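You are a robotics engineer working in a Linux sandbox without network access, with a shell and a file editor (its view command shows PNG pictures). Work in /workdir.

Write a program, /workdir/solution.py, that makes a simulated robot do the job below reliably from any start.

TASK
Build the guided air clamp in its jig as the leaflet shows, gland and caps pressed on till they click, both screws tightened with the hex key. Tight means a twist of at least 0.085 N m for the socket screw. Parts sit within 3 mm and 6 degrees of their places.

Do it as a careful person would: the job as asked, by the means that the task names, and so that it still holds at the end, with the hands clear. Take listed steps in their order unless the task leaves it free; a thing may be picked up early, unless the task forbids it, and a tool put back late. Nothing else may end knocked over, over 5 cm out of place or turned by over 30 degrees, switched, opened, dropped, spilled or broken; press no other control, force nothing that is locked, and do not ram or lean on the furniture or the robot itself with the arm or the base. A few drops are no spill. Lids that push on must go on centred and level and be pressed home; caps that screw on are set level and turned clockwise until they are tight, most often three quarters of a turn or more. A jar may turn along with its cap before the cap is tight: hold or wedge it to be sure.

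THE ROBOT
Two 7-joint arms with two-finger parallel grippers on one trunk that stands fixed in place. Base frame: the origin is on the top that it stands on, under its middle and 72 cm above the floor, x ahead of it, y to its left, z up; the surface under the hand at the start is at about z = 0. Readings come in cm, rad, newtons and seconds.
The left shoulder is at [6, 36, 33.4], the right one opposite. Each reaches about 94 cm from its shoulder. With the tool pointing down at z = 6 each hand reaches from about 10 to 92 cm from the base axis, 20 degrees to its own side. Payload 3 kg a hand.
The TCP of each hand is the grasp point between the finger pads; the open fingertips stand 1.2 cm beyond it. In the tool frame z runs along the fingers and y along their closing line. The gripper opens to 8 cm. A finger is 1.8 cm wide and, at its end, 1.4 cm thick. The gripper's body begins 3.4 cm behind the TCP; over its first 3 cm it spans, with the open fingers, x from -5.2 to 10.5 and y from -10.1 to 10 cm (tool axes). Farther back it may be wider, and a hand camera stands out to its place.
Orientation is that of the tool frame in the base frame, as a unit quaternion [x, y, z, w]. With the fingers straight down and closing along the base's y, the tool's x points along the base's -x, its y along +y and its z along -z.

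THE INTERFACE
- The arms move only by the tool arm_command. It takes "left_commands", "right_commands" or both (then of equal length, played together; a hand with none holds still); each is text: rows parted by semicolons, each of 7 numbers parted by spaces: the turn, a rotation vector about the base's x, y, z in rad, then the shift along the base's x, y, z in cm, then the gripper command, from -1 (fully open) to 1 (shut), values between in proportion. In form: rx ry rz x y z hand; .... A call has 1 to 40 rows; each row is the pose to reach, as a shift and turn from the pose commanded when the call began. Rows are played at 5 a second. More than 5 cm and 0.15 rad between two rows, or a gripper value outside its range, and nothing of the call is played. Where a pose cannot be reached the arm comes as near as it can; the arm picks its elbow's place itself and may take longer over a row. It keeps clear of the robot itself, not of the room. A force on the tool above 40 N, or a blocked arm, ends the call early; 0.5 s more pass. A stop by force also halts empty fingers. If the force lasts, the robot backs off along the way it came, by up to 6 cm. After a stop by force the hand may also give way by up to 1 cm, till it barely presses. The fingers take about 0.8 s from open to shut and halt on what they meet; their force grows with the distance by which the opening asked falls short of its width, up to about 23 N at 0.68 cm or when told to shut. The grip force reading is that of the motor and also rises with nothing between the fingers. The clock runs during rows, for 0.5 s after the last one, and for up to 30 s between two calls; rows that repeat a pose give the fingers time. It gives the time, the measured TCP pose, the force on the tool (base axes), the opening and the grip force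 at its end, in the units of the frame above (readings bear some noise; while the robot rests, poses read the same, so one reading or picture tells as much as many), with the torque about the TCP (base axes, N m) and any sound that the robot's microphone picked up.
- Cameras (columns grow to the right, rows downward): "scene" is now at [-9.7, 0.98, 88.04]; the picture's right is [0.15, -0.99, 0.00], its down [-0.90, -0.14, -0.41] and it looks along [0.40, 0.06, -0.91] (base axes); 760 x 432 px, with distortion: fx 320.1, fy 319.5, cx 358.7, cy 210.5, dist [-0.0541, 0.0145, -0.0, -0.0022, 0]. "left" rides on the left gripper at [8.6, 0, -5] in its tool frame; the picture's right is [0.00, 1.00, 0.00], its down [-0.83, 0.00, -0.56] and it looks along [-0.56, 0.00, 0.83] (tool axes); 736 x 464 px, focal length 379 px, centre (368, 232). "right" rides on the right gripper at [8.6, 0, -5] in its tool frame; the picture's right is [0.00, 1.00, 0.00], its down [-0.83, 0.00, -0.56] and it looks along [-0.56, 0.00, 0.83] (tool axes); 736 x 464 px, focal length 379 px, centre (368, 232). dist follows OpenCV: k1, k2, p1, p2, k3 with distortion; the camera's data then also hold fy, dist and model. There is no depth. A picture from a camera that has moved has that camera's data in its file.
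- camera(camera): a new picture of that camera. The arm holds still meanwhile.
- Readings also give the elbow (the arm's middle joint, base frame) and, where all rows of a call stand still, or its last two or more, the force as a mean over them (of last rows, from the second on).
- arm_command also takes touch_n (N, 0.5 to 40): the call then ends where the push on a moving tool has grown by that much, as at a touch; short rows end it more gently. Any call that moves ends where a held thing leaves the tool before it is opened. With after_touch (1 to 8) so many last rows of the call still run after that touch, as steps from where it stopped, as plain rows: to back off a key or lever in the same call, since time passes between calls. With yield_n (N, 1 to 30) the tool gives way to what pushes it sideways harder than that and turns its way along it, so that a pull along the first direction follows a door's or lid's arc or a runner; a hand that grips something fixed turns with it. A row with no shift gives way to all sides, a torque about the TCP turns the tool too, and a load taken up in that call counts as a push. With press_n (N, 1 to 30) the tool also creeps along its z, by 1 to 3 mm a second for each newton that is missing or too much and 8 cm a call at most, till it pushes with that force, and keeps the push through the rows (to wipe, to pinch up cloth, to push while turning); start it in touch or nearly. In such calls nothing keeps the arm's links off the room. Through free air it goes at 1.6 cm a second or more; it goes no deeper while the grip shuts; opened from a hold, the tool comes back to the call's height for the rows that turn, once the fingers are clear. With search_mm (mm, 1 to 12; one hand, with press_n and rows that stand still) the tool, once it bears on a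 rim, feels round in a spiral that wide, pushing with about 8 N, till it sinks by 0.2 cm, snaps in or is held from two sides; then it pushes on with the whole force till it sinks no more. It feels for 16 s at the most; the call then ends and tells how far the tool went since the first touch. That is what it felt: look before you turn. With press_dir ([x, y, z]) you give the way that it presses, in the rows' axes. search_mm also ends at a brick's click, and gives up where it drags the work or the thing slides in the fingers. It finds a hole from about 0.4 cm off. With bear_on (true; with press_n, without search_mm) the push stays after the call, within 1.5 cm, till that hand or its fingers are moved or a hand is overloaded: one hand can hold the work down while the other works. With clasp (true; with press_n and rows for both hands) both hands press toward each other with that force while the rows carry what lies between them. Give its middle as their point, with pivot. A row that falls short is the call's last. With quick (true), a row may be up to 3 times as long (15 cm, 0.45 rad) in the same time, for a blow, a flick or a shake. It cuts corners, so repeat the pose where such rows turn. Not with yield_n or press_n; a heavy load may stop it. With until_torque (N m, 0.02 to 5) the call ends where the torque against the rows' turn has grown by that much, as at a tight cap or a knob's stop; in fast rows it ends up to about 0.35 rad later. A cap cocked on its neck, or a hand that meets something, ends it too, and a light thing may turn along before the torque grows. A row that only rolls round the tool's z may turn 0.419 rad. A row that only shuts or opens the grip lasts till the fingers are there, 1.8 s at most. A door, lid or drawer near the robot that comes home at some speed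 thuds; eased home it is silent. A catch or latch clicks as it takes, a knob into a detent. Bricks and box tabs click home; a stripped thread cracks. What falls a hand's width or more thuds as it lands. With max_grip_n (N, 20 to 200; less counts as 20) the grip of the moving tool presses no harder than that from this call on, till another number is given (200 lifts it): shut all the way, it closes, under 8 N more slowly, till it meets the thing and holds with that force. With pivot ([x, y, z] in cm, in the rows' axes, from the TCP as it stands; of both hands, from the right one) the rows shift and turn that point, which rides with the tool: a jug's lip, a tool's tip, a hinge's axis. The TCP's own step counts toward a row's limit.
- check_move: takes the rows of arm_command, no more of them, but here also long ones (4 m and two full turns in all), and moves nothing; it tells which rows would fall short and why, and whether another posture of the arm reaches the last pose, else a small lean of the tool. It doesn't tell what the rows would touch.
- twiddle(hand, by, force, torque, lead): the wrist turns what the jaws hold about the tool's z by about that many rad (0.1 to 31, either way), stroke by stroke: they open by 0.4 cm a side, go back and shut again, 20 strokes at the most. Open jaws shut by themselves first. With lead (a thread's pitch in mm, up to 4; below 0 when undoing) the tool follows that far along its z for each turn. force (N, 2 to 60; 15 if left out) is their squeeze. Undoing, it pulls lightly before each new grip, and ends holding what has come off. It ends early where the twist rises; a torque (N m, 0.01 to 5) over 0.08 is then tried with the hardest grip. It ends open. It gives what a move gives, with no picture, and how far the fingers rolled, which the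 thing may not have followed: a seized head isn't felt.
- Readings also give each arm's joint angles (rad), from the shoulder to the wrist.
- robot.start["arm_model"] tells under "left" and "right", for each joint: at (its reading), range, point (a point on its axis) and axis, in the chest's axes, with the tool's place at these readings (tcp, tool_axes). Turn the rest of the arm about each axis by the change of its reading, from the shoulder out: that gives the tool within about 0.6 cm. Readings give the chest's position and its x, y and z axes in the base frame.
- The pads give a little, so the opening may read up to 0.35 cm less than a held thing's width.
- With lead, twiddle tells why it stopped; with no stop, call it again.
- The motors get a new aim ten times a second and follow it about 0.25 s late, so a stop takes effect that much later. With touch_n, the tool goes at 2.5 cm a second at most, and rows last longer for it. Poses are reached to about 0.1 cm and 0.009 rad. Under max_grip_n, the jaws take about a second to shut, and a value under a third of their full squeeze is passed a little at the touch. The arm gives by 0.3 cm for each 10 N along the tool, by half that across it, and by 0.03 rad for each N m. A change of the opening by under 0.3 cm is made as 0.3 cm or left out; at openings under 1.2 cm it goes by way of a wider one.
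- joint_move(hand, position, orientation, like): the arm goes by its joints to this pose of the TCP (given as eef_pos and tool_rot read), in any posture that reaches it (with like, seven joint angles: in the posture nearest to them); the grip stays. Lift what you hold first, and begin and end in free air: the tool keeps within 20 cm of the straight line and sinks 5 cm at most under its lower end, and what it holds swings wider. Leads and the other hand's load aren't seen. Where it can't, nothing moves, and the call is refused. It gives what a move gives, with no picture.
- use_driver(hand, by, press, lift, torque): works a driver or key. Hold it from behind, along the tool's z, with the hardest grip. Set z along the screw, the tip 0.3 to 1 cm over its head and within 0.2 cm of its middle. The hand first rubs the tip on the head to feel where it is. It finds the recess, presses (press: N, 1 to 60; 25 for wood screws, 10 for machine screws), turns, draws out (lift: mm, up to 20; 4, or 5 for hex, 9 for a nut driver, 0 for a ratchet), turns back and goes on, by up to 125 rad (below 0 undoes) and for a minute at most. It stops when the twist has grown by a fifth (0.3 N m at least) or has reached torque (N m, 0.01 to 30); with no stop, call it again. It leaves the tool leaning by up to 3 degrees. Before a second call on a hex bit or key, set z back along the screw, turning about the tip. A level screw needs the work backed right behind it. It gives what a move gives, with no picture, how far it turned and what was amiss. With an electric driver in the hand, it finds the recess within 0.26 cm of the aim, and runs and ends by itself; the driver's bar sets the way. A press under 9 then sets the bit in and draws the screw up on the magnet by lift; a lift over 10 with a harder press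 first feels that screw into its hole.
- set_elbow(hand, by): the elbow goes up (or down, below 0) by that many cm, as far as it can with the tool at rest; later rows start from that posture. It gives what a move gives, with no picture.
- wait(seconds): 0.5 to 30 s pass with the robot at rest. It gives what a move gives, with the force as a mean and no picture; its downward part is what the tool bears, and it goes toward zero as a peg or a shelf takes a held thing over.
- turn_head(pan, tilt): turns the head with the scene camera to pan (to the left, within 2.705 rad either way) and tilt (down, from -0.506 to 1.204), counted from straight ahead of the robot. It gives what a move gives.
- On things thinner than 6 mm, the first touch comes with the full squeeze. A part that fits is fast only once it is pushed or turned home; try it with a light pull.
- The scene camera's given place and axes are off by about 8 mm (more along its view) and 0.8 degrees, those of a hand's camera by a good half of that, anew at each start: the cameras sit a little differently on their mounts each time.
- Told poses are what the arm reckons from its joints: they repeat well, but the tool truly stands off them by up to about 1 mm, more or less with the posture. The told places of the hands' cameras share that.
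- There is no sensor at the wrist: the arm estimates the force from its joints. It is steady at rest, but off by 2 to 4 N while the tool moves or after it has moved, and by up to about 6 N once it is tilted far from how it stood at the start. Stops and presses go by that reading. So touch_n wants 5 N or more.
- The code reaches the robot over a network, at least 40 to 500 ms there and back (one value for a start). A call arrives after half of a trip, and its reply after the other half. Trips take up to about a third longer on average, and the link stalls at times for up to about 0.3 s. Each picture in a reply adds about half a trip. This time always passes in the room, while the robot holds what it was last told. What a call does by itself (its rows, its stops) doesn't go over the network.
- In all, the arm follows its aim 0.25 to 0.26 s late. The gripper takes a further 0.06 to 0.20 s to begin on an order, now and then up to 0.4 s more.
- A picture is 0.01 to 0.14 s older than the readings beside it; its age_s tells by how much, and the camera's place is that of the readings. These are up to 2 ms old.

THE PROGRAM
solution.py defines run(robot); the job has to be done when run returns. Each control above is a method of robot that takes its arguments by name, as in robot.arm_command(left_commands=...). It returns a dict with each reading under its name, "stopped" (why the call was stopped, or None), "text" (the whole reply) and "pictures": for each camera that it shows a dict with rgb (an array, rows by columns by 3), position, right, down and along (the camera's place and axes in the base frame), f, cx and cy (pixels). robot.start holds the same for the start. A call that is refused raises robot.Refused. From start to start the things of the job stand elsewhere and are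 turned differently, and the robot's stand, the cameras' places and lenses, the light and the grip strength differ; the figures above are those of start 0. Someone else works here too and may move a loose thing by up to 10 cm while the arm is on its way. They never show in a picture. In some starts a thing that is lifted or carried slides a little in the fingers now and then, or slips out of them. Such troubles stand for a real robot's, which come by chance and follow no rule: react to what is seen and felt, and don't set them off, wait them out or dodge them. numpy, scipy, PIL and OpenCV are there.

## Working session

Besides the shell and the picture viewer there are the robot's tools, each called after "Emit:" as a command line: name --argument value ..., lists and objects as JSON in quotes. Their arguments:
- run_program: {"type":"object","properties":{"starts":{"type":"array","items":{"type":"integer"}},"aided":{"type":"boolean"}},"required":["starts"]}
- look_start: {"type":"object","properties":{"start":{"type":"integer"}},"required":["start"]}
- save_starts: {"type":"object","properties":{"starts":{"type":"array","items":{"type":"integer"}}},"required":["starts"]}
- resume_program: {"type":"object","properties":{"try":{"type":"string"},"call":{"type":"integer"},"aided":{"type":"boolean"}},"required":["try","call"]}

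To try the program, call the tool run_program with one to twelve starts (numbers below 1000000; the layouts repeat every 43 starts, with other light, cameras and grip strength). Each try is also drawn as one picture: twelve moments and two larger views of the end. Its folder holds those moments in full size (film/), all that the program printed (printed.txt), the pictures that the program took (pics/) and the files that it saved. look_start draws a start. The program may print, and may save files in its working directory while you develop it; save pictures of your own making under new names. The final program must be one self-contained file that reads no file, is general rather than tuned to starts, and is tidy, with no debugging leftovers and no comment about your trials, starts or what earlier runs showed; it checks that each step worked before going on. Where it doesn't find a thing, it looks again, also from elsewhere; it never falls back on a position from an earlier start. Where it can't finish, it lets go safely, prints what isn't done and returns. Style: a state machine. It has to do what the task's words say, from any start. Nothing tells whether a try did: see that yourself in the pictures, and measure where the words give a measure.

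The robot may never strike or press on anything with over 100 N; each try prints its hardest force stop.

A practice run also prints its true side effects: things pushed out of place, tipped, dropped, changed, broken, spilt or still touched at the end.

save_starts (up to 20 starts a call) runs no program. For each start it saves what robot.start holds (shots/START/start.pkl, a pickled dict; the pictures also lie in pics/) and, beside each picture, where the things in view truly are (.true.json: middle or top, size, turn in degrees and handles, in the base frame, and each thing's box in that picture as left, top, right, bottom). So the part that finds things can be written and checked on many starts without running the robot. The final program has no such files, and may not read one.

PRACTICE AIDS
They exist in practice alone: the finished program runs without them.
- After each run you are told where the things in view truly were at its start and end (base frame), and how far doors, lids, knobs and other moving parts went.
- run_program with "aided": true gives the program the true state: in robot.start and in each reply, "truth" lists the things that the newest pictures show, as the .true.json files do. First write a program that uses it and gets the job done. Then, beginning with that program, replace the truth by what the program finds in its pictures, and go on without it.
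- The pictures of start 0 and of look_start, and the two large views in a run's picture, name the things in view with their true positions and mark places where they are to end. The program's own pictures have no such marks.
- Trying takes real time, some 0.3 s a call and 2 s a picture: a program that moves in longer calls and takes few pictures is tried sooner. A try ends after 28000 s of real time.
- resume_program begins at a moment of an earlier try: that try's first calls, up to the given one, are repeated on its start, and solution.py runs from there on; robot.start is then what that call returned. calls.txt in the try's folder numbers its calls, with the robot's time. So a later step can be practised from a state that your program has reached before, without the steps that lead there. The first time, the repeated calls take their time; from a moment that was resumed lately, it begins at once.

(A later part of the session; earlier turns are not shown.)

```bash
cd /workdir && cat src/g_plan.py src/f_room.py
```

```text
class Site:
    """Two opposite faces to hold a part by: their distance, the heights and the length that they span,
    and the fingertips' height on the standing part. The faces lie across the given axis of the part; for its top
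    and bottom, foot and top count along y."""

    def __init__(self, width, foot, top, tip, length=0.0, y=0.0, axis=1, shifts=(0, -0.4, 0.4),
                 tilts=range(-20, 61, 10), spare=False, cost=0.0):
        self.width, self.foot, self.top, self.tip, self.length, self.y = width, foot, top, tip, length, y
        self.axis, self.shifts, self.tilts, self.spare, self.cost = axis, shifts, tilts, spare, cost
        along = np.linspace(-length / 2, length / 2, 1 + int(length / 0.3))
        self.points = np.array([((0, y + u, v), (u, y, v), (u, v, tip))[axis] for u in along
                                for v in np.arange(foot + 0.025, top, 0.05)])


SITES = {
    "body": [Site(4, 3.2, 6, 3.7, 8.8, y=1.3, shifts=(0, -1.2, 1.2))],
    "piston": [Site(1, 1.3, 8.2, 6.4), Site(2.42, 0, 1.3, 0.15, spare=True)],
    "ring": [Site(2.3, 0, 0.95, 0.28)],
    "gland": [Site(3.3, 0.9, 1.8, 1.02), Site(2.4, 0, 0.9, 0.1, spare=True)],
    "bush": [Site(2.13, 1.6, 2.5, 1.72), Site(1.48, 0, 1.6, 0.1, spare=True)],
    "rod": [Site(1, 0, 8.2, 6.5)],
    "plate": [Site(3, 0, 1.2, 0.15, 8.8, shifts=(0, -1.5, 1.5)), Site(1.2, -1.5, 1.5, 0.6, 8.8, axis=2, spare=True)],
    "cap": [Site(1.8, 0, 1.27, 0.18)],
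    "seal": [Site(7.97, 0, 0.66, 0.08, 2.36, axis=0, shifts=(0.25,), tilts=range(20, 46, 5)),
             Site(2.36, 0, 0.66, 0.1, 7.97, spare=True), Site(0.66, -1.18, 1.18, 0.33, 7.97, axis=2, spare=True)],
    "block": [Site(3.45, 1.8, 3, 1.92, axis=0), Site(2.4, 0, 1.8, 0.4, 8, spare=True)],
    "screw": [Site(1, 3.2, 3.8, 2.75)],
    "key": [Site(1.92, 12.3, 14.05, 12.25, 6.3, shifts=(0,), tilts=(0,)),
            Site(6.32, 12.3, 14.05, 12.25, 1.9, axis=0, shifts=(0,), tilts=(0,), cost=4),
            Site(0.55, 6.5, 10.4, 7.4, axis=0, shifts=(), cost=4)],
}
FOLDS = {"body": 1, "plate": 2, "seal": 2, "block": 2, "key": 2}
ROBOT = ("mast", "arm base")
ROUND = 24
HOVER = 18.0


class Grip:
    """The tool's pose in a part's frame."""

    def __init__(self, width, tool, cost, opening, spare):
        self.width, self.tool, self.cost, self.spare = width, tool, cost, spare
        self.opening = min(8.0, opening)
        self.fingers = cover(finger_solids(self.opening), 0.5, 0.05)


def spun(pose, angle):
    return pose @ upright(0, 0, 0, angle)


def grips_on(thing, floor, spare=False):
    """Grips with a level closing line on the part as it lies. Spare ones are only good for moving it: they may be
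    far from its middle or askew. Fingers that are no wider than the part do not come off it on the bare table."""
    pose, grips = thing.pose, []
    for site in SITES[thing.kind]:
        closing = pose[:3, site.axis]
        if abs(closing[2]) > 0.3 or site.spare and not spare or site.width > 7 and (spare or not thing.standing):
            continue
        spots, tilts, tips = [(shift, 0) for shift in site.shifts], site.tilts, [pose[2, 3] + site.tip]
        middle = apply(pose, (0, site.y, max((site.foot + site.top) / 2, site.tip + 0.6 * (site.top > 8))))
        if spare or not thing.standing:
            spots, tilts = [(0.35 * k, 0) for k in range(-3, 4)], range(-50, 71, 10 - 5 * spare)
            tips.append(tips[0] + 0.25)
        if spare and site.length > 3:
            spots = [(shift, 0) for shift in np.linspace(-1, 1, 9) * (site.length / 2 - 0.1)]
            spots += [(0, skew) for skew in (-0.8, -0.45, 0.45, 0.8) if site.top < 2]
        if not thing.standing:
            tips = {max(floor + 0.1, middle[2] - depth) for depth in (0.9, 0.5, 0.1)[:2 + spare]}
        bearing = np.arctan2(-closing[0], closing[1])
        yaws = (bearing, bearing + np.pi)[:1 + (thing.kind == "body" or not thing.plumb)]
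        for yaw, tilt, (shift, skew), tip in itertools.product(yaws, np.radians(tilts), spots, tips):
            height = tip + 1.2 * np.cos(tilt) + 0.9 * abs(np.sin(tilt))
            tool = frame((middle[0] + shift * np.cos(yaw), middle[1] + shift * np.sin(yaw), height),
                         tool_axes(yaw + skew, tilt))
            span = site.width / np.cos(skew) + 3 * abs(np.tan(skew))
            points = apply(inverse(tool) @ pose, site.points)
            points = points[(np.abs(points[:, 0]) < 0.88) & (np.abs(points[:, 2] - 0.28) < 0.92)]
            held = np.linalg.norm(np.ptp(points, axis=0)) + 0.05 if len(points) else 0
            shut = carried(tool[None], cover(finger_solids(span + 0.3), 0.5, 0.05))
            if held > (0.33 if spare else 0.42) and clearance(shut, [thing])[0] > 0:
                cost = site.cost + 1.2 * abs(shift) + 10 * abs(skew) + abs(tilt - 0.4)
                cost += 3 * max(0, 0.7 - held) + 2 * (tip - min(tips))
                grips += [Grip(site.width, inverse(pose) @ tool, cost + extra, span + play, spare)
                          for play, extra in ((0.9, 0), (0.45, 1))[:1 + spare]]
    return grips


class Stance:
    """One way for an arm to have a part, at a given pose of the part, in a grip."""

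    def __init__(self, arm, grip, part, above, cost, cramped):
        self.arm, self.grip, self.part, self.above, self.cost, self.cramped = arm, grip, part, above, cost, cramped
        self.tool = part @ grip.tool
        self.hover = hover_over(self.tool, grip)


def hover_over(tool, grip):
    """The tool raised till the hand and the part are clear of everything but the leaflet."""
    return raised(tool, max(6.0, HOVER + max(2.5, grip.tool[2, 3]) - tool[2, 3]))


def stances(arms, kind, parts, grips, others):
    """All ways, sorted by cost, to reach straight down to a part at one of the poses.

    The robot keeps clear of itself, so a way that may come too near it only costs more."""
    free, parts = [], np.array(parts)
    body = [thing for thing in others if thing.kind in ROBOT]
    things = [thing for thing in others if thing.kind not in ROBOT]
    for grip in grips:
        tools = parts @ grip.tool
        over_table = (apply(tools[0], HAND[:, :3])[:, 2] - HAND[:, 3]).min() + 0.2 * grip.spare
        if tools[0, 2, 2] > -0.3 or over_table < 0 or apply(tools[0], grip.fingers[:, :3])[:, 2].min() < 0.03:
            continue
        hand, fingers = carried(tools, HAND), carried(tools, grip.fingers)
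        gaps = np.minimum(clearance(hand, things), min(over_table, clearance(hand[:1], [Thing(kind, parts[0])])[0]))
        gaps[clearance(fingers, things, 0.1) <= 0] = 0
        good = gaps > 0
        if good.any():
            gaps = np.minimum(gaps[good], clearance(fingers[good] + (0, 0, 0.5, 0), things))
            nears = 3 * np.minimum(clearance(hand[good], body), clearance(fingers[good], body) + 0.5)
            free += [(grip, part, gap, near) for part, gap, near in zip(parts[good], gaps, nears) if near > -3]
    found = []
    for arm in arms if free else ():
        tools = np.array([part @ grip.tool for grip, part, _, _ in free])
        joints, margins = arm.chain.solve(tools)
        good = [i for i in np.flatnonzero(margins > 0.03) if not arm.shuns(tools[i])]
        if not good:
            continue
        midway, middle = arm.chain.solve([raised(tools[i], 8) for i in good], joints[good], 12)
        above, upper = arm.chain.solve([hover_over(tools[i], free[i][0]) for i in good], midway, 12)
        margins = np.min([margins[good], middle, upper], 0)
        links, raised_links = link_balls(arm.chain, joints[good]), link_balls(arm.chain, above)
        shoulder = np.linalg.norm(raised_links[..., :3] - arm.chain.base * (1, -1, 1), axis=2) - raised_links[..., 3]
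        own = np.min([clearance(links[:, :6], body, 3.0), clearance(links, body[:1], 3.0), shoulder.min(1) - 11.5], 0)
        blind = clearance(carried(tools[good], SIGHT), things) < 0
        for i, posture, margin, space, near, hid in zip(good, above, margins, clearance(links, things, 3.0), own, blind):
            grip, part, gap, near = *free[i][:3], min(near, free[i][3])
            if margin >= 0 and gap > 0 and space > 0 and near > -3:
                cost = 3 * max(0, 1 - gap / 0.6) ** 2 + 3 * max(0, 1 - margin / 0.5) ** 2
                cost += (1 - space / 3) ** 2 + 2 * (1 - near / 3) ** 2 + 1.5 * hid
                cramped = margin < 0.08 or near < 0
                found.append(Stance(arm, grip, part, posture, cost + 4 * cramped, cramped))
    return sorted(found, key=lambda stance: stance.cost)


class Plan:
    """A pick and a place with the same arm and grip; seated tells a place in the work from one on the table."""

    def __init__(self, thing, pick, place, seated):
        self.thing, self.pick, self.place, self.seated = thing, pick, place, seated
        self.arm, self.grip = pick.arm, pick.grip
        self.cramped = pick.cramped or place.cramped
        self.cost = pick.cost + place.cost + pick.grip.cost + 0.15 * np.abs(pick.above - place.above).max()


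def ways_to_put(kind, sideways):
    """Poses of a part put down over the origin, standing or on its side, on the table or let go just above it."""
    poses = [frame(UP * height) for height in (0, 0.35, 0.7) if kind != "key"]
    for roll in (roll for roll in ROLLS[kind][::-1] if sideways and 0 < roll < 180):
        rest = resting(kind, roll)
        rest = shifted(rest, Thing(kind, rest).middle * (-1, -1, 0))
        poses += [raised(spun(rest, angle + np.pi / 2 * (kind in ROUNDS)), height)
                  for height in (0, 0.7) for angle in (0, np.pi)]
    return poses


class Planner:
    def __init__(self, room):
        self.arms, self.things, self.table, self.others = room.arms, room.things, room.table, room.others

    def picks(self, thing, spare=False):
        others = self.others(thing)
        if thing.kind in ROUNDS and not thing.standing:
            thing.pose = spun(thing.pose, np.arctan2(thing.pose[2, 1], thing.pose[2, 0]))
        floor = 0 if thing.standing else floor_at(thing.middle, others)
        folds = FOLDS.get(thing.kind, ROUND if thing.standing else 8) if thing.plumb else 1
        parts = [spun(thing.pose, 2 * np.pi * k / folds) for k in range(folds)]
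        return stances(self.arms, thing.kind, parts, grips_on(thing, floor, spare), others)

    def pair(self, thing, picks, parts, seated):
        """The cheapest plan from one of the picks to one of the part's poses."""
        groups = {}
        grips = list({pick.grip: None for pick in sorted(picks, key=lambda pick: pick.cost + pick.grip.cost)})
        for first in range(0, len(grips), 30):
            arms = [arm for arm in self.arms if any(pick.arm is arm for pick in picks)]
            for place in stances(arms, thing.kind, parts, grips[first:first + 30], self.others(thing)):
                groups.setdefault((place.arm, place.grip), []).append(place)
            plans = [Plan(thing, pick, place, seated) for pick in picks
                     for place in groups.get((pick.arm, pick.grip), [])[:8]]
            if plans:
                return min(plans, key=lambda plan: plan.cost)
        return None

    def direct(self, thing, seat):
        folds = FOLDS.get(thing.kind, ROUND)
        return self.pair(thing, self.picks(thing), [spun(seat, 2 * np.pi * k / folds) for k in range(folds)], True)

    def free_spots(self, thing, size, arm):
        """A few places on the table with room all round, well apart, the near ones first."""
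        spots = np.array([(x, y, 0.0) for x in range(16, 60, 2) for y in range(-70, 71, 2)])
        outline = self.table[:, :2].astype(np.float32)
        spots = spots[[cv2.pointPolygonTest(outline, tuple(spot[:2]), True) > 9 for spot in spots]]
        others = self.others(thing)
        low = clearance(np.c_[spots, np.full(len(spots), size)][:, None], others, 4)
        high = clearance(np.c_[spots + UP * 12, np.full(len(spots), 5)][:, None], others, 7)
        reach = np.linalg.norm(spots[:, :2] - arm.chain.base[:2], axis=1)
        costs = 0.03 * np.linalg.norm(spots - thing.pose[:3, 3], axis=1) + 0.08 * np.maximum(np.abs(reach - 40) - 10, 0)
        chosen = []
        for i in np.argsort(costs - low - 0.5 * high):
            if len(chosen) < 3 and low[i] > 1 and all(np.linalg.norm(spots[i] - other) > 10 for other in chosen):
                chosen.append(spots[i])
        return chosen

    @staticmethod
    def supposing(thing, pose, question):
        """The answer to a question if the thing were at a pose."""
        true, thing.pose = thing.pose, pose
        answer = question()
        thing.pose = true
        return answer

    def aside(self, thing, useful=lambda plan: True, sideways=True):
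        """A plan that puts the part on a free spot, in a way that proves useful with the part there."""
        picks = self.picks(thing, spare=True)
        for rest, arm in itertools.product(ways_to_put(thing.kind, sideways), {pick.arm: None for pick in picks}):
            lying = rest[2, 2] < 0.9
            for x, y, _ in self.free_spots(thing, max(thing.shape.radius, lying * thing.shape.height / 2), arm):
                parts = [upright(x, y, 0, yaw) @ rest for yaw in np.arange(12) * np.pi / 6]
                for _ in range(4 if lying or thing.kind not in ROUNDS else 1):
                    plan = self.pair(thing, [pick for pick in picks if pick.arm is arm], parts, False)
                    if not plan:
                        break
                    if self.supposing(thing, plan.place.part, lambda: useful(plan)):
                        return plan
                    parts = [part for part in parts if np.abs(part - plan.place.part)[:3, :3].max() > 0.6]
                    if not parts:
                        break
        return None

    def drag(self, thing):
        """A plan that draws a part into the open with the shut fingertips on its top."""
        others, corners = self.others(thing), apply(thing.pose, np.vstack(thing.shape.corners))
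        top = corners[corners[:, 2] > corners[:, 2].max() - 0.1].mean(0) + UP * 0.1
        grips = [Grip(0, inverse(thing.pose) @ frame(top, tool_axes(yaw, tilt)) @ frame((x, 0, -1.2)), abs(x) + abs(tilt), 0, True)
                 for yaw in np.arange(24) * np.pi / 12
                 for tilt, x in ((0, 0), (0, 0.6), (0, -0.6), (-0.3, -0.8), (0.3, 0.8), (0.6, 0.8), (0.9, 0.8))]
        ways = [turn(UP * k * np.pi / 4)[:, 0] for k in range(8)]
        if thing.kind in ROUNDS and not thing.plumb:
            ways = [unit(thing.pose[:3, 2] * (1, 1, 0)) * sign for sign in (-1, 1)]  # any other way it would roll
        tracks = [np.array([shifted(thing.pose, way * length) for length in (1, 3, 5, 7)]) for way in ways]
        tracks.sort(key=lambda track: -clearance(carried(track, cover(thing.shape.solids, 0.8, 0.3)), others, 5).sum())
        picks = stances(self.arms, thing.kind, [thing.pose], grips, others)
        for track in tracks[:4]:
            free = [pick for pick in picks if clearance(carried(track @ pick.grip.tool, pick.grip.fingers), others).min() > 0]
            plan = self.pair(thing, free, track[-1:], False)
            if plan:
                return plan
        return None

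    def way(self, wanted, seat):
        """A plan that seats one of the wanted parts or, where that is safer, first puts it down elsewhere."""
        def leads_on(plan):
            if plan.thing.on_edge:
                return True
            onward = plan.cost < limit and self.direct(plan.thing, seat)
            if onward:
                return plan.cost + onward.cost < limit
            return not (best or plan.thing.standing) and self.aside(plan.thing, sideways=False)

        best = min(filter(None, (self.direct(thing, seat) for thing in wanted)), key=lambda plan: plan.cost, default=None)
        limit = best.cost - 1 if best else np.inf
        for thing in wanted if not best or best.cramped else ():
            if thing.kind != "key" or not thing.standing:
                plan = self.aside(thing, leads_on, sideways=not (best or thing.standing and thing.kind not in ROUNDS))
                if plan:
                    return plan
        return best

    def toward(self, wanted, seat):
        """The next plan on the way to seating one of the wanted parts; it may move a part that is in the way."""
        loose = [thing for thing in self.others(*wanted) if thing.kind in SITES and not thing.fitted]
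        space = carried(seat[None], cover(wanted[0].shape.solids, 0.8, 0.3))
        for thing in loose:
            if clearance(space, [thing])[0] < 0:
                return self.aside(thing)
        plan = self.way(wanted, seat)
        for other in loose:
            near = min(np.hypot(*(other.middle - pose[:3, 3])[:2]) for pose in [seat] + [thing.pose for thing in wanted])
            if not plan and near < 15 and other.kind not in ("rod", "key") \
                    and self.supposing(other, frame((0, 0, -50)), lambda: self.way(wanted, seat)):
                plan = self.aside(other, lambda _: self.way(wanted, seat), sideways=False)
        return plan or next(filter(None, (self.drag(thing) for thing in wanted if thing.middle[2] < 3)), None)


# --------------------------------------------------------- room and grasps

class Thing:
    def __init__(self, kind, pose):
        self.kind, self.pose, self.shape = kind, pose, SHAPES[kind]
        self.fitted = False

    @property
    def middle(self):
        return apply(self.pose, UP * self.shape.height / 2)

    @property
    def standing(self):
        return self.pose[2, 2] > 0.97

    @property
    def plumb(self):
        """Whether it stands, be it on its head."""
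        return abs(self.pose[2, 2]) > 0.97

    @property
    def on_edge(self):
        return self.kind in ("seal", "plate") and abs(self.pose[2, 2]) < 0.3

    def distance(self, points):
        """Distance of points from the thing; the space under an upright thing counts as part of it."""
        local = apply(inverse(self.pose), points)
        result = np.full(len(points), np.inf)
        for is_round, centre, half in self.shape.solids:
            gaps = np.abs(local - centre) - half
            if self.standing:
                gaps[:, 2] = local[:, 2] - centre[2] - half[2]
            if is_round:
                gaps = np.c_[np.hypot(*(local - centre)[:, :2].T) - half[0], gaps[:, 2]]
            result = np.minimum(result, np.linalg.norm(np.maximum(gaps, 0), axis=1) + np.minimum(gaps.max(1), 0))
        return result


def resting(kind, roll):
    """The pose of a part that lies on the table, rolled by so many degrees."""
    rotation = turn([np.radians(roll), 0, 0])
    return frame(-UP * (np.vstack(SHAPES[kind].corners) @ rotation[2]).min(), rotation)


def floor_at(point, things):
    """Height of what lies under a point."""
    tops = [0.0]
    for thing in (thing for thing in things if thing.standing and thing.shape.height < 12):
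        x, y, _ = apply(inverse(thing.pose), point)
        tops += [thing.pose[2, 3] + centre[2] + half[2] for _, centre, half in thing.shape.solids
                 if abs(x - centre[0]) < half[0] and abs(y - centre[1]) < half[1]]
    return max(tops)


def clearance(balls, things, reach=1.0):
    """Least gap, up to reach, between each set of balls (n, m, 4) and the things."""
    flat = balls.reshape(-1, 4)
    gaps = np.full(len(flat), float(reach))
    low, high = flat[:, :3] - flat[:, 3:] - reach, flat[:, :3] + flat[:, 3:] + reach
    for thing in things:
        corners = apply(thing.pose, np.vstack(thing.shape.corners))
        (left, front, _), (right, back, top) = corners.min(0), corners.max(0)
        near = np.flatnonzero(low[:, 2] < top)
        near = near[(low[near, 0] < right) & (high[near, 0] > left) & (low[near, 1] < back) & (high[near, 1] > front)]
        if len(near):
            gaps[near] = np.minimum(gaps[near], thing.distance(flat[near, :3]) - flat[near, 3])
    return gaps.reshape(balls.shape[:2]).min(1, initial=reach)


def cover(solids, spacing, radius):
    """Balls (x, y, z, radius) on the surfaces of the solids' boxes."""
    points = []
    for _, centre, half in solids:
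        grid = np.stack(np.meshgrid(*[np.linspace(-1, 1, int(np.ceil(2 * size / spacing)) + 1) for size in half]), -1)
        points.append(centre + half * grid[np.abs(grid).max(-1) == 1])
    points = np.vstack(points)
    return np.c_[points, np.full(len(points), radius)]


def carried(poses, balls):
    """Balls that ride with each of the poses."""
    centres = balls[:, :3] @ poses[:, :3, :3].transpose(0, 2, 1) + poses[:, None, :3, 3]
    return np.concatenate([centres, np.broadcast_to(balls[:, 3:], centres.shape[:2] + (1,))], 2)


HAND = np.vstack([cover([box(0, 0, 4, 20.4, -8, -3.4), box(-4, 0, 2.4, 3.2, -7.9, -4.5)], 1.2, 0.45),
                  carried(CAMERA[None], cover([box(0, 0, 2.6, 2.6, -2.9, -0.3)], 0.9, 0.25))[0],
                  [(0, y, -9.5, 3.2) for y in np.linspace(-8, 8, 7)],
                  np.linspace((3, 0, -8.7, 0.85), (8, 0, -7.15, 0.85), 7)])
SIGHT = np.linspace((1.2, 0, 0, 0.3), (*CAMERA[:3, 3], 0.3), 8)  # the line from the grasp to the camera


def link_balls(chain, joints):
    """Balls round the wrist and the forearm in each posture."""
    tools, points, axes = chain.forward(joints)
    wrist = carried(tools, np.array([(0, 0, -15, 6), (0, -4, -13, 5), (0, 0, -21, 7)]))
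    elbow, bend, across = points[:, 3], points[:, 5], axes[:, 5]
    centres = [bend, bend + 6 * across, bend - 6 * across] + [bend + (elbow - bend) * k for k in (0.25, 0.5, 0.75)]
    radii = np.broadcast_to(np.array([7.5, 7, 7, 10.5, 10, 9])[:, None], (len(tools), 6, 1))
    return np.concatenate([wrist, np.concatenate([np.stack(centres, 1), radii], 2)], 1)
```

```bash
cd /workdir && cat src/j_room.py src/h_arm.py src/d_parts.py
```

```text
# ---------------------------------------------------------------- the room

KIT = {"key": 1, "rod rack": 1, "bush rack": 1, "screw rack": 1, "key holder": 1, "body": 1, "block": 1, "plate": 1,
       "seal": 1, "gland": 1, "piston": 1, "ring": 1, "cap": 3, "bush": 2, "screw": 2}


def camera_at(eye, yaw, tilt):
    axes = tool_axes(yaw, tilt)
    return frame(np.asarray(eye) - axes @ CAMERA[:3, 3], axes)


def fit_edges(views, kind, pose, reaches=(8, 6, 4, 3, 2, 1.5), shift=0.4, lift=0.03, lean=None):
    """The pose at which a thing's edges fit the views, and the share of them that was found."""
    shape, standing = SHAPES[kind], abs(pose[2, 2]) > 0.97
    lean = lean or (1e-5 if standing else 0.03)
    spread = [shift, shift, lift, lean, lean, 1e-5 if standing and kind in ROUNDS else 0.06]
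    middle = UP * shape.height / 2
    values, share, _ = align(lambda change: [(view, shape, nudge(pose, change, middle), view.pose) for view in views],
                             spread, reaches)
    return nudge(pose, values, middle), share


def calibrate(views, jig):
    """How a hand camera sits, where the jig is and how well that fits, from views of the jig from several sides."""
    def unpack(values):
        return frame(guess + values[:3], turn(values[3:6])), nudge(jig, np.r_[values[6:9], 0, 0, values[9]])

    def scene(values):
        mount, pose = unpack(values)
        return [(view, SHAPES["jig"], pose, view.told @ mount) for view in views]

    fits = []
    for guess in np.vstack([np.zeros(3), 0.6 * np.eye(3)[::-1], -0.6 * np.eye(3)[::-1]]):
        values, share, _ = align(scene, [0.5] * 3 + [0.01] * 3 + [0.4, 0.4, 0.05, 0.015], (16, 12, 8, 6, 4, 3, 2, 2, 1.5, 1.5))
        fits.append((*unpack(values), share))
        if share > 0.78:
            break
    return max(fits, key=lambda fit: fit[2])


class Room:
    """What is known of the table and the things on it, and how the arms get about and look round."""

    def __init__(self, robot):
        self.robot = robot
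        self.arms = [Arm(robot, side) for side in SIDES]
        self.active = self.arms[0]
        self.things = [Thing("mast", np.eye(4))] + [Thing("arm base", upright(*arm.chain.base[:2])) for arm in self.arms]
        self.table = None

    def all(self, kind):
        return [thing for thing in self.things if thing.kind == kind]

    def others(self, *left_out):
        return [thing for thing in self.things if thing not in left_out]

    def add(self, kind, pose):
        self.things.append(Thing(kind, pose))
        return self.things[-1]

    # Getting about

    def gaps(self, arm, joints):
        """Room round the arm and its load in each posture."""
        balls = [HAND[::5], [(0, y, -0.8, 2.2) for y in np.linspace(-1, 1, 3) * (arm.opening / 2 + 0.5)]]
        if arm.held:
            balls.append(carried(arm.in_hand[None], cover(arm.held.shape.solids, 2, 0.3))[0])
        hand = carried(arm.chain.forward(joints)[0], np.vstack(balls))
        balls = np.concatenate([hand, link_balls(arm.chain, joints)], 1)
        obstacles = [thing for thing in self.others(arm.held) if thing.kind not in ROBOT]
        return np.min([clearance(balls, obstacles, 3), (balls[..., 2] - balls[..., 3]).min(1),
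                       clearance(hand, self.things[:3]) + 2], 0)

    def roomy(self, arm, stops):
        """Whether the way through the postures keeps well off all things, except where it starts and ends."""
        path = np.vstack([np.linspace(start, end, 2 + int(np.abs(end - start).max() / 0.02))
                          for start, end in zip(stops, stops[1:])])
        gaps, track = self.gaps(arm, path), arm.chain.forward(path)[0][:, :3, 3]
        needs = [gaps[end] - 0.2 + 0.15 * np.linalg.norm(track - track[end], axis=1) for end in (0, -1)]
        return (gaps > np.minimum(np.minimum(*needs), 2.7)).all()

    def go(self, arm, pose, joints):
        """Takes the lowest way with room to a pose; a way that the robot refuses is left for the next one."""
        middle = frame((36, 20 * arm.sign, 42), tool_axes(0, 0))
        for lift, detour in ((0, False), (10, False), (20, False), (20, True)):
            ends = [raised(end, np.clip(42 - end[2, 3], 0, lift)) for end in (arm.pose, pose)]
            postures = list(arm.chain.solve(ends, np.array([arm.joints, joints]), 20)[0])
            if detour:
                ends.insert(1, middle)
                postures.insert(1, arm.chain.solve([middle])[0][0])
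            stops = [arm.joints] + postures + [joints]
            if not detour and not self.roomy(arm, stops):
                continue
            try:
                if ends[0][2, 3] > arm.pose[2, 3] + 1:
                    arm.move(ends[0], 4)
                for end, posture in zip(ends[1:], postures[1:]):
                    arm.glide(end, posture)
                if ends[-1][2, 3] > pose[2, 3] + 0.01:
                    arm.glide(pose, joints)
                return True
            except self.robot.Refused:
                continue
        return False

    def park(self, arm):
        pose = frame((-26, 76 * arm.sign, 46), tool_axes(2.25 * arm.sign, 0))
        if np.linalg.norm(arm.pose[:3, 3] - pose[:3, 3]) > 3 and not self.go(arm, pose, arm.chain.solve([pose])[0][0]):
            raise Trouble("the %s arm cannot get out of the way" % arm.side)

    def travel(self, arm, pose, joints):
        for other in self.arms:
            if other is not arm:
                self.park(other)
        self.active = arm
        return self.go(arm, pose, joints)

    # Looking round

    def look_from(self, arms, poses, costs=0.0):
        """A view from the best of the tool poses that an arm can take, or None."""
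        options = []
        for arm in arms if len(poses) else ():
            joints, margins = arm.chain.solve(poses)
            balls = np.concatenate([carried(np.array(poses), HAND[::5]), link_balls(arm.chain, joints)], 1)
            good = (margins > 0.15) & (self.gaps(arm, joints) > 1.5) & (clearance(balls, self.things[:3]) > 0)
            good &= balls[..., 0].min(1) > 6
            effort = costs + 0.6 * np.abs(joints - arm.joints).max(1) + 3 * (arm is not self.active)
            options += [(effort[i], arm, poses[i], joints[i]) for i in np.flatnonzero(good)]
        for _, arm, pose, joints in sorted(options, key=lambda option: option[0])[:9:3]:
            if self.travel(arm, pose, joints):
                if arm.width < 8:
                    arm.grip(8)
                return arm.look()
        return None

    def look_at(self, point, aside=(0, 0), height=26.0):
        """A view of a point from about so high and so far aside of it, or None."""
        wish = np.r_[point[:2] + aside, height]
        shifts = [np.zeros(3)] + [turn(UP * k * np.pi / 3) @ (reach, 0, 0) for reach in (6, 13) for k in range(6)]
        poses, costs = [], []
        for shift, lift, yaw, tilt in itertools.product(shifts, (0, 9), np.arange(8) * np.pi / 4, (0.1, 0.4, 0.75)):
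            pose = camera_at(wish + shift + UP * lift, yaw, tilt)
            x, y, z = apply(inverse(pose @ CAMERA), point)
            if abs(x) < 0.55 * z and -0.33 * z < y < 0.12 * z:
                poses.append(pose)
                costs.append(0.3 * (np.linalg.norm(shift) + lift))
        return self.look_from(sorted(self.arms, key=lambda arm: arm is not self.active), poses, np.array(costs))

    def screen(self, view, *left_out):
        """Tells the view what may hide a thing."""
        view.screens = [(thing.shape.solids, thing.pose) for thing in self.others(*left_out) if thing.shape.height < 15
                        and np.linalg.norm(thing.pose[:2, 3] - left_out[0].pose[:2, 3]) < 14]
        return view

    def finder(self, kind, views, *left_out):
        return Finder(kind, views, self.others(*left_out), self.table)

    def overview(self, height):
        views = []
        for arm in self.arms:
            for x, y, yaw, tilt in ((44, 14, 0, 30), (44, 50, 0, 30), (24, 54, 40, 38), (18, 12, -40, 30)):
                pose = camera_at((x, y * arm.sign, height), np.radians(yaw * arm.sign), np.radians(tilt))
                if self.travel(arm, pose, arm.chain.solve([pose])[0][0]):
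                    views.append(arm.look())
        return views

    def views_of_jig(self, arm, jig):
        bearing = np.arctan2(*(jig.middle - arm.chain.base)[1::-1])
        views = []
        for yaw, tilt, x, y in ((0, 35, 0, 7), (0, 5, 0, -6), (60, 35, -3, -7), (-70, 30, 3, 6), (-150, 35, 0, -5), (-150, 5, 0, 6)):
            poses, costs = [], []
            for more, height in itertools.product((0, -20, 20, -45, 45, -80, 80), (19, 25)):
                heading = bearing + np.radians(yaw * arm.sign + more)
                camera = frame(UP * height, tool_axes(heading, np.radians(tilt))) @ CAMERA
                aim = jig.middle + turn(UP * heading) @ (x, y, 0)
                poses.append(camera_at(aim + camera[:3, 2] * (camera[2, 3] - aim[2]) / camera[2, 2], heading, np.radians(tilt)))
                costs.append(abs(more) / 10 + (height - 19) / 2)
            views.append(self.look_from([arm], poses, np.array(costs)))
        return [view for view in views if view]

    def matches(self, finder, point, reach=np.inf):
        """Matches for a thing that may lie any way on the table or on a thing near a point, or stand in a rack."""
        if finder.kind not in ROLLS:
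            return distinct(finder.search(near=point, reach=reach))
        near = [thing for thing in self.things if thing.standing and thing.shape.height < 10
                and np.hypot(*(thing.middle - point)[:2]) < thing.shape.radius + 20]
        tops = {round(thing.pose[2, 3] + centre[2] + half[2], 1) for thing in near
                for _, centre, half in thing.shape.solids if half[0] > 1.1}
        held = [(finder.score(pose), pose) for pose in in_holes(finder.kind, self.things)
                if np.hypot(*(pose[:3, 3] - point)[:2]) < reach]
        return distinct(finder.search(ROLLS[finder.kind], sorted(tops | {0.0}), point, reach) + held)

    def examine(self, kind, point):
        """The pose of a thing near a point, from three close views; None if it is not there."""
        bearing = np.arctan2(*((36, 0) - point[:2])[::-1])
        views = [self.look_at(point, turn(UP * (bearing + angle))[:2, 0] * 9) for angle in (-2, 0, 2)]
        views = [view for view in views if view]
        return self.identify(kind, views, point) if views else None

    def identify(self, kind, views, point):
        finder = self.finder(kind, views)
        matches = [match for match in self.matches(finder, point, 12) if match[0] > 0.25][:10]
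        leans = [None] * len(matches)
        if kind in ROLLS:
            matches += [finder.climb(pose, 0.5, range(6)) for _, pose in matches[:3]]
            leans += [0.06] * 3
        results = []
        for (score, pose), lean in zip(matches, leans):
            for view in views:
                self.screen(view, Thing(kind, pose))
            pose, share = fit_edges(views, kind, pose, (5, 4, 3, 2, 1.5), 0.2, 0.2 if lean else 0.03, lean)
            score = finder.score(pose)
            if score > 0.4 and score + share > 0.95 and apply(pose, np.vstack(SHAPES[kind].corners))[:, 2].min() > -0.2:
                results.append((score + share - 0.12 * bool(lean), pose))
        return max(results, key=lambda result: result[0])[1] if results else None

    def seek(self, kind, near, views=(), looks=24):
        """Looks for a thing, first near a point and then wherever the table has been seen least."""
        outline = self.table[:, :2].astype(np.float32)
        spots = np.array([(x, y, 0.0) for x in range(-2, 72, 4) for y in range(-90, 91, 4)
                          if cv2.pointPolygonTest(outline, (x, y), False) > 0])
        spots = spots[clearance(np.c_[spots, np.zeros(len(spots))][:, None], self.things) > -1.5]
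        seen, checked, views = np.linalg.norm(spots - near, axis=1) / 40, [], list(views)
        for _ in range(looks):
            if not views:
                target = spots[seen.argmin()]
                seen[np.linalg.norm(spots - target, axis=1) < 7] += 1
                views = [view for view in [self.look_at(target, height=34)] if view]
            for view in views:
                pixels = view.project(spots)
                shown = np.flatnonzero(view.inside(pixels, 30))
                columns, rows = pixels[shown].astype(int).T
                seen[shown[unexplained(view, self.things, self.table)[rows, columns] != UNSEEN]] += 0.7
            for score, pose in self.matches(self.finder(kind, views), near)[:4]:
                point = Thing(kind, pose).middle
                if score > 0.33 and all(np.hypot(*(point - other)[:2]) > 4 for other in checked):
                    checked.append(point)
                    pose = self.examine(kind, point)
                    if pose is not None:
                        return self.add(kind, pose)
            views = []
        return None

    def take_stock(self, views):
        """Enters the things that the views show clearly; returns the kinds that are left."""
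        missing = [kind for kind, count in KIT.items() for _ in range(count - len(self.all(kind)))]
        for least in (0.75, 0.62, 0.55):
            for kind in list(missing):
                matches = self.finder(kind, views).search(levels=(SOCKET,) if kind == "key" else (0.0,))
                if not matches or matches[0][0] < least:
                    continue
                score, pose = matches[0]
                rivals = [other for other in set(missing) if other != kind and PAINTS[other][0] == PAINTS[kind][0]]
                if all(match[0] < score for other in rivals if other != "key"
                       for match in self.finder(other, views).search(near=pose[:3, 3], reach=3)):
                    missing.remove(kind)
                    self.settle(self.add(kind, pose), views)
        return missing

    def settle(self, thing, views):
        """Fits a thing's edges in the views that show most of it; the body's outline does not tell its front."""
        def shown(view):
            distance = np.linalg.norm(view.pose[:3, 3] - thing.middle)
            return trace(self.screen(view, thing), thing.shape, thing.pose)[2].sum() / distance ** 0.5

        views = sorted(views, key=shown)[-3:]
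        starts = [thing.pose]
        if thing.kind == "body":
            finder = self.finder("body", views, thing)
            starts += [finder.climb(spun(thing.pose, k * np.pi / 2), 0.7, (0, 1, 5))[1] for k in (1, 2, 3)]
        pose, share = max((fit_edges(views, thing.kind, start, (5, 4, 3, 2), 0.25) for start in starts), key=lambda fit: fit[1])
        if share > 0.5 or thing.kind == "body":
            thing.pose = pose

    def gone(self, view, things):
        """The loose things in whose place the view shows the bare table."""
        result = []
        for thing in things:
            if not (thing.kind == "rod" and thing.standing) and view.inside(view.project(thing.middle), 20):
                hulls = painted(thing.kind, thing.pose)
                labels = colours(view)[fill(view.size, outlines(view, hulls, thing.pose))]
                if np.count_nonzero(labels == TABLE) > 0.7 * labels.size:
                    result.append(thing)
        return result


# ------------------------------------------------------------------ motion

class Trouble(Exception):
    """A step cannot go on as planned."""


class Dropped(Trouble):
    """The part has left the fingers."""


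def between(start, goal, shares):
    spin = turn_vector(goal[:3, :3] @ start[:3, :3].T)
    return [frame(start[:3, 3] + share * (goal[:3, 3] - start[:3, 3]), turn(share * spin) @ start[:3, :3])
            for share in shares]


class Arm:
    def __init__(self, robot, side):
        self.robot, self.side = robot, side
        self.sign = 1 if side == "left" else -1
        start = robot.start
        self.chain = Chain(start["arm_model"][side], frame(start["chest position"], np.array(start["chest axes"]).T))
        self.mount = np.eye(4)  # how the camera truly sits, from where it is told to be
        self.width = 8.0
        self.held, self.in_hand = None, None
        self.shunned, self.sounds = [], []
        self.read(start)

    def read(self, reply):
        self.pose = frame(reply[self.side + "_eef_pos"], Rotation.from_quat(reply[self.side + "_tool_rot"]).as_matrix())
        self.joints = np.array(reply[self.side + "_joint angles"])
        self.opening = reply[self.side + "_gripper_width"]
        self.twist = reply[self.side + "_ft_torque"][2]
        self.stopped = reply["stopped"] or ""
        self.sounds.append(str(reply.get("heard", "")))
        if self.held and ("left the tool" in self.stopped or self.opening < 0.25):
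            raise Dropped("the %s slipped out" % self.held.kind)

    @property
    def load(self):
        """Pose of the held part."""
        return self.pose @ self.in_hand

    @property
    def free_turn(self):
        """How far the wrist can still turn anticlockwise, seen from above."""
        chain = self.chain
        return (self.joints[6] - chain.low[6] if chain.mirror > 0 else chain.high[6] - self.joints[6]) - 0.2

    def holding_at(self, pose):
        """The tool pose that puts the held part at a pose."""
        return pose @ inverse(self.in_hand)

    def shuns(self, pose):
        """Whether the pose is like one that the arm has failed at."""
        return any(np.linalg.norm(pose[:3, 3] - other[:3, 3]) < 2.5 and np.trace(pose[:3, :3] @ other[:3, :3].T) > 2.95
                   for other in self.shunned)

    def rows(self, poses):
        rows = [np.r_[turn_vector(pose[:3, :3] @ self.pose[:3, :3].T), pose[:3, 3] - self.pose[:3, 3], 1 - self.width / 4]
                for pose in poses]
        return {self.side + "_commands": ";".join(" ".join("%.4f" % value for value in row) for row in rows)}

    def reaches(self, goal):
        return "would fall short" not in self.robot.check_move(**self.rows(between(self.pose, goal, (0.3, 0.6, 0.8, 1))))["text"]

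    def play(self, poses, **options):
        """Moves through the poses; tells whether nothing stopped the move."""
        self.read(self.robot.arm_command(**self.rows(poses), **options))
        return not self.stopped

    def move(self, goal, step=3.0, **options):
        """A straight move that starts and ends gently."""
        spin = np.linalg.norm(turn_vector(goal[:3, :3] @ self.pose[:3, :3].T))
        count = int(np.clip(np.ceil(1.5 * max(np.linalg.norm(goal[:3, 3] - self.pose[:3, 3]) / step, spin / 0.12)), 1, 39))
        shares = np.arange(1, count + 1) / count
        return self.play(between(self.pose, goal, shares ** 2 * (3 - 2 * shares)) + [goal], **options)

    def feel(self, goal, touch=6.0, step=0.12):
        """A slow straight move that ends at a touch."""
        count = int(np.clip(np.ceil(np.linalg.norm(goal[:3, 3] - self.pose[:3, 3]) / step), 1, 40))
        return self.play(between(self.pose, goal, np.arange(1, count + 1) / count), touch_n=touch)

    def press(self, force, rows=10, **options):
        self.play([self.pose] * rows, press_n=force, press_dir=[0, 0, -1], **options)

    def rise(self, height):
        return self.move(raised(self.pose, height))

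    def grip(self, width):
        self.width = float(np.clip(width, 0, 8))
        self.play([self.pose] * 3)

    def swing(self, pose, joints):
        self.read(self.robot.joint_move(hand=self.side, position=pose[:3, 3].tolist(), like=joints.tolist(),
                                        orientation=Rotation.from_matrix(pose[:3, :3]).as_quat().tolist()))
        if self.stopped:
            raise Trouble("the %s arm was stopped on its way" % self.side)

    def glide(self, pose, joints):
        """Follows the straight line in joint space, in pieces that are nearly straight for the tool too."""
        for pieces in (1, 2, 3, 4):
            path = np.linspace(self.joints, joints, 8 * pieces + 1)
            tools = self.chain.forward(path)[0]
            tracks = [tools[8 * k:8 * k + 9, :3, 3] for k in range(pieces)]
            if all(np.linalg.norm(track - np.linspace(track[0], track[-1], 9), axis=1).max() < 16
                   and track[:, 2].min() > track[::8, 2].min() - 4 for track in tracks):
                break
        for k in range(8, 8 * pieces, 8):
            self.swing(tools[k], path[k])
        self.swing(pose, joints)

    def look(self):
        return View(self.robot.camera(camera=self.side)["pictures"][self.side], self.mount, self.opening, self.side)


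# ------------------------------------------------------------------- parts
# Sizes are in cm. A part's frame has its origin under its middle and x along its length.

CAMERA = frame((8.62, 0, -5.01), turn(turn_vector([[0, -0.8269, -0.5624], [1, 0, 0], [0, -0.5624, 0.8269]])))


def holes(places, y, diameter, z):
    return [circle(x, y, diameter, z) for x in places]


def rack(length, width, height, places, bore):
    feet = [box(side * (length / 2 + 1), 0, 2, 2.36, 0, 0.4) for side in (-1, 1)]
    return Shape([box(0, 0, length, width, 0, height)] + feet, holes(places, 0, bore, height))


SHAPES = {
    "jig": Shape([disc(i * 5.91, j * 4, 0.97, 1.97, 2.35) for i in (-1, 1) for j in (-1, 1)],
                 rectangle(0, 0, 13.93, 10.33, 1.97) + rectangle(0, -0.3, 9.01, 6.79, 1.97),
                 [box(i * 5.75, 0, 2.45, 10.35, 0, 1.97) for i in (-1, 1)]
                 + [box(0, 4.14, 13.95, 2.07, 0, 1.97), box(0, -4.44, 13.95, 1.47, 0, 1.97), box(0, 0, 13.95, 10.35, 0, 0.8)]),
    "body": Shape([box(0, 1.3, 8.8, 4, 0, 6), box(0, -2, 8.8, 2.6, 0, 2.1)]
                  + [disc(x, -2, 0.57, 2.1, 2.95) for x in (-1.2, 1.2)],
                  holes([0], 1.3, 2.48, 6) + holes([-3, 3], 1.3, 1.58, 6) + holes([-3, 3], -2, 0.68, 2.1)),
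    "piston": Shape([disc(0, 0, 2.42, 0, 1.3), disc(0, 0, 1, 1.3, 8.2), disc(0, 0, 0.68, 8.2, 10.4)]),
    "ring": Shape([disc(0, 0, 2.3, 0, 0.95)], holes([0], 0, 1.1, 0.95)),
    "gland": Shape([disc(0, 0, 3.3, 0.9, 1.8), disc(0, 0, 2.4, 0, 0.9)], holes([0], 0, 1.16, 1.8)),
    "bush": Shape([disc(0, 0, 2.13, 1.6, 2.5), disc(0, 0, 1.48, 0, 1.6)], holes([0], 0, 1.2, 2.5)),
    "rod": Shape([disc(0, 0, 1, 0, 8.2), disc(0, 0, 0.68, 8.2, 10.4)]),
    "plate": Shape([box(0, 0, 8.8, 3, 0, 1.2)], holes([-3, 0, 3], 0, 0.82, 1.2)),
    "cap": Shape([disc(0, 0, 1.8, 0, 1.27)], holes([0], 0, 1.44, 1.5) + holes([0], 0, 0.75, 0),
                 [disc(0, 0, 1.4, 1.27, 1.5)]),
    "seal": Shape([box(0, 0, 7.97, 2.36, 0, 0.66)], holes([-3, -1.2, 1.2, 3], 0, 0.7, 0.66)),
    "block": Shape([box(0, 0, 8, 2.4, 0, 1.8)] + [disc(x, 0, 1.25, 1.8, 3) for x in (-1.1, 1.1)],
                   holes([-3, 3], 0, 0.7, 1.8)),
    "screw": Shape([disc(0, 0, 1, 3.2, 3.8), disc(0, 0, 0.58, 0, 3.2)]),
    "key": Shape([box(0, 0, 6.11, 1.71, 12.35, 14.05), disc(0, 0, 0.55, 0, 10.55)], holes([0], 0, 1, 10.55),
                 [disc(0, 0, 1, 10.55, 12.35)],
                 [solid_corners(box(0, 0, 6.11, 1.71, 12.35, 14.05)),
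                  np.vstack([circle(0, 0, 1.55, 12.35)[0], circle(0, 0, 1, 10.55)[0]]),
                  solid_corners(disc(0, 0, 0.55, 0, 10.55))], rounding=0.5),
    "rod rack": rack(9.58, 3.18, 2.98, [-3, 3], 1.2),
    "bush rack": rack(8.38, 3.18, 2.3, [-2.6, 2.6], 1.69),
    "screw rack": rack(7.18, 2.78, 2.18, [-2.2, 2.2], 0.6),
    "key holder": rack(3.58, 3.18, 4.98, [0], 0.6),
    "leaflet": Shape([], [], [box(0, 0, 42.5, 19.7 - 19 * step / 20, 0, 26.6 * (step + 1) / 20) for step in range(20)],
                     [np.vstack([solid_corners(box(0, 0, 42, 19.2, 0, 0)), solid_corners(box(0, 0, 42, 1, 0, 26.5))])]),
    "mast": Shape([], [], [disc(0, 0, 12, 0, 6), box(1, 0, 14.4, 9, 0, 12), box(-5, 0, 13, 8, 0, 90)],
                  [solid_corners(solid) for solid in (disc(0, 0, 11, 0, 6), box(0, 0, 13.4, 7, 4, 12), box(-5, 0, 13, 8, 0, 90))]),
    "arm base": Shape([], [], [disc(0, 0, 20.4, 0, 45), box(-6.5, 0, 14, 19.5, 0, 2.5)],
                      [solid_corners(solid) for solid in (disc(0, 0, 14.6, 0, 40), box(-6.5, 0, 14, 19.5, 0, 2))]),
}
SOCKET = 0.4  # height of the holes' floors in the racks
ROUNDS = ("piston", "ring", "gland", "bush", "rod", "cap", "screw")

# How a part can come to rest: its roll about its own x, in degrees. The steadiest way to lie comes last.
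ROLLS = {"body": (0, 180, -90, 90), "piston": (0, 95.5), "ring": (0, 90), "gland": (0, 180, 63, 90),
         "bush": (0, 180, 90, 78.5), "rod": (0, 90), "plate": (0, 90), "cap": (0, 180, 90), "seal": (0, 90),
         "block": (0, 180, 90), "screw": (0, 180, 86.3), "key": (87,)}
```

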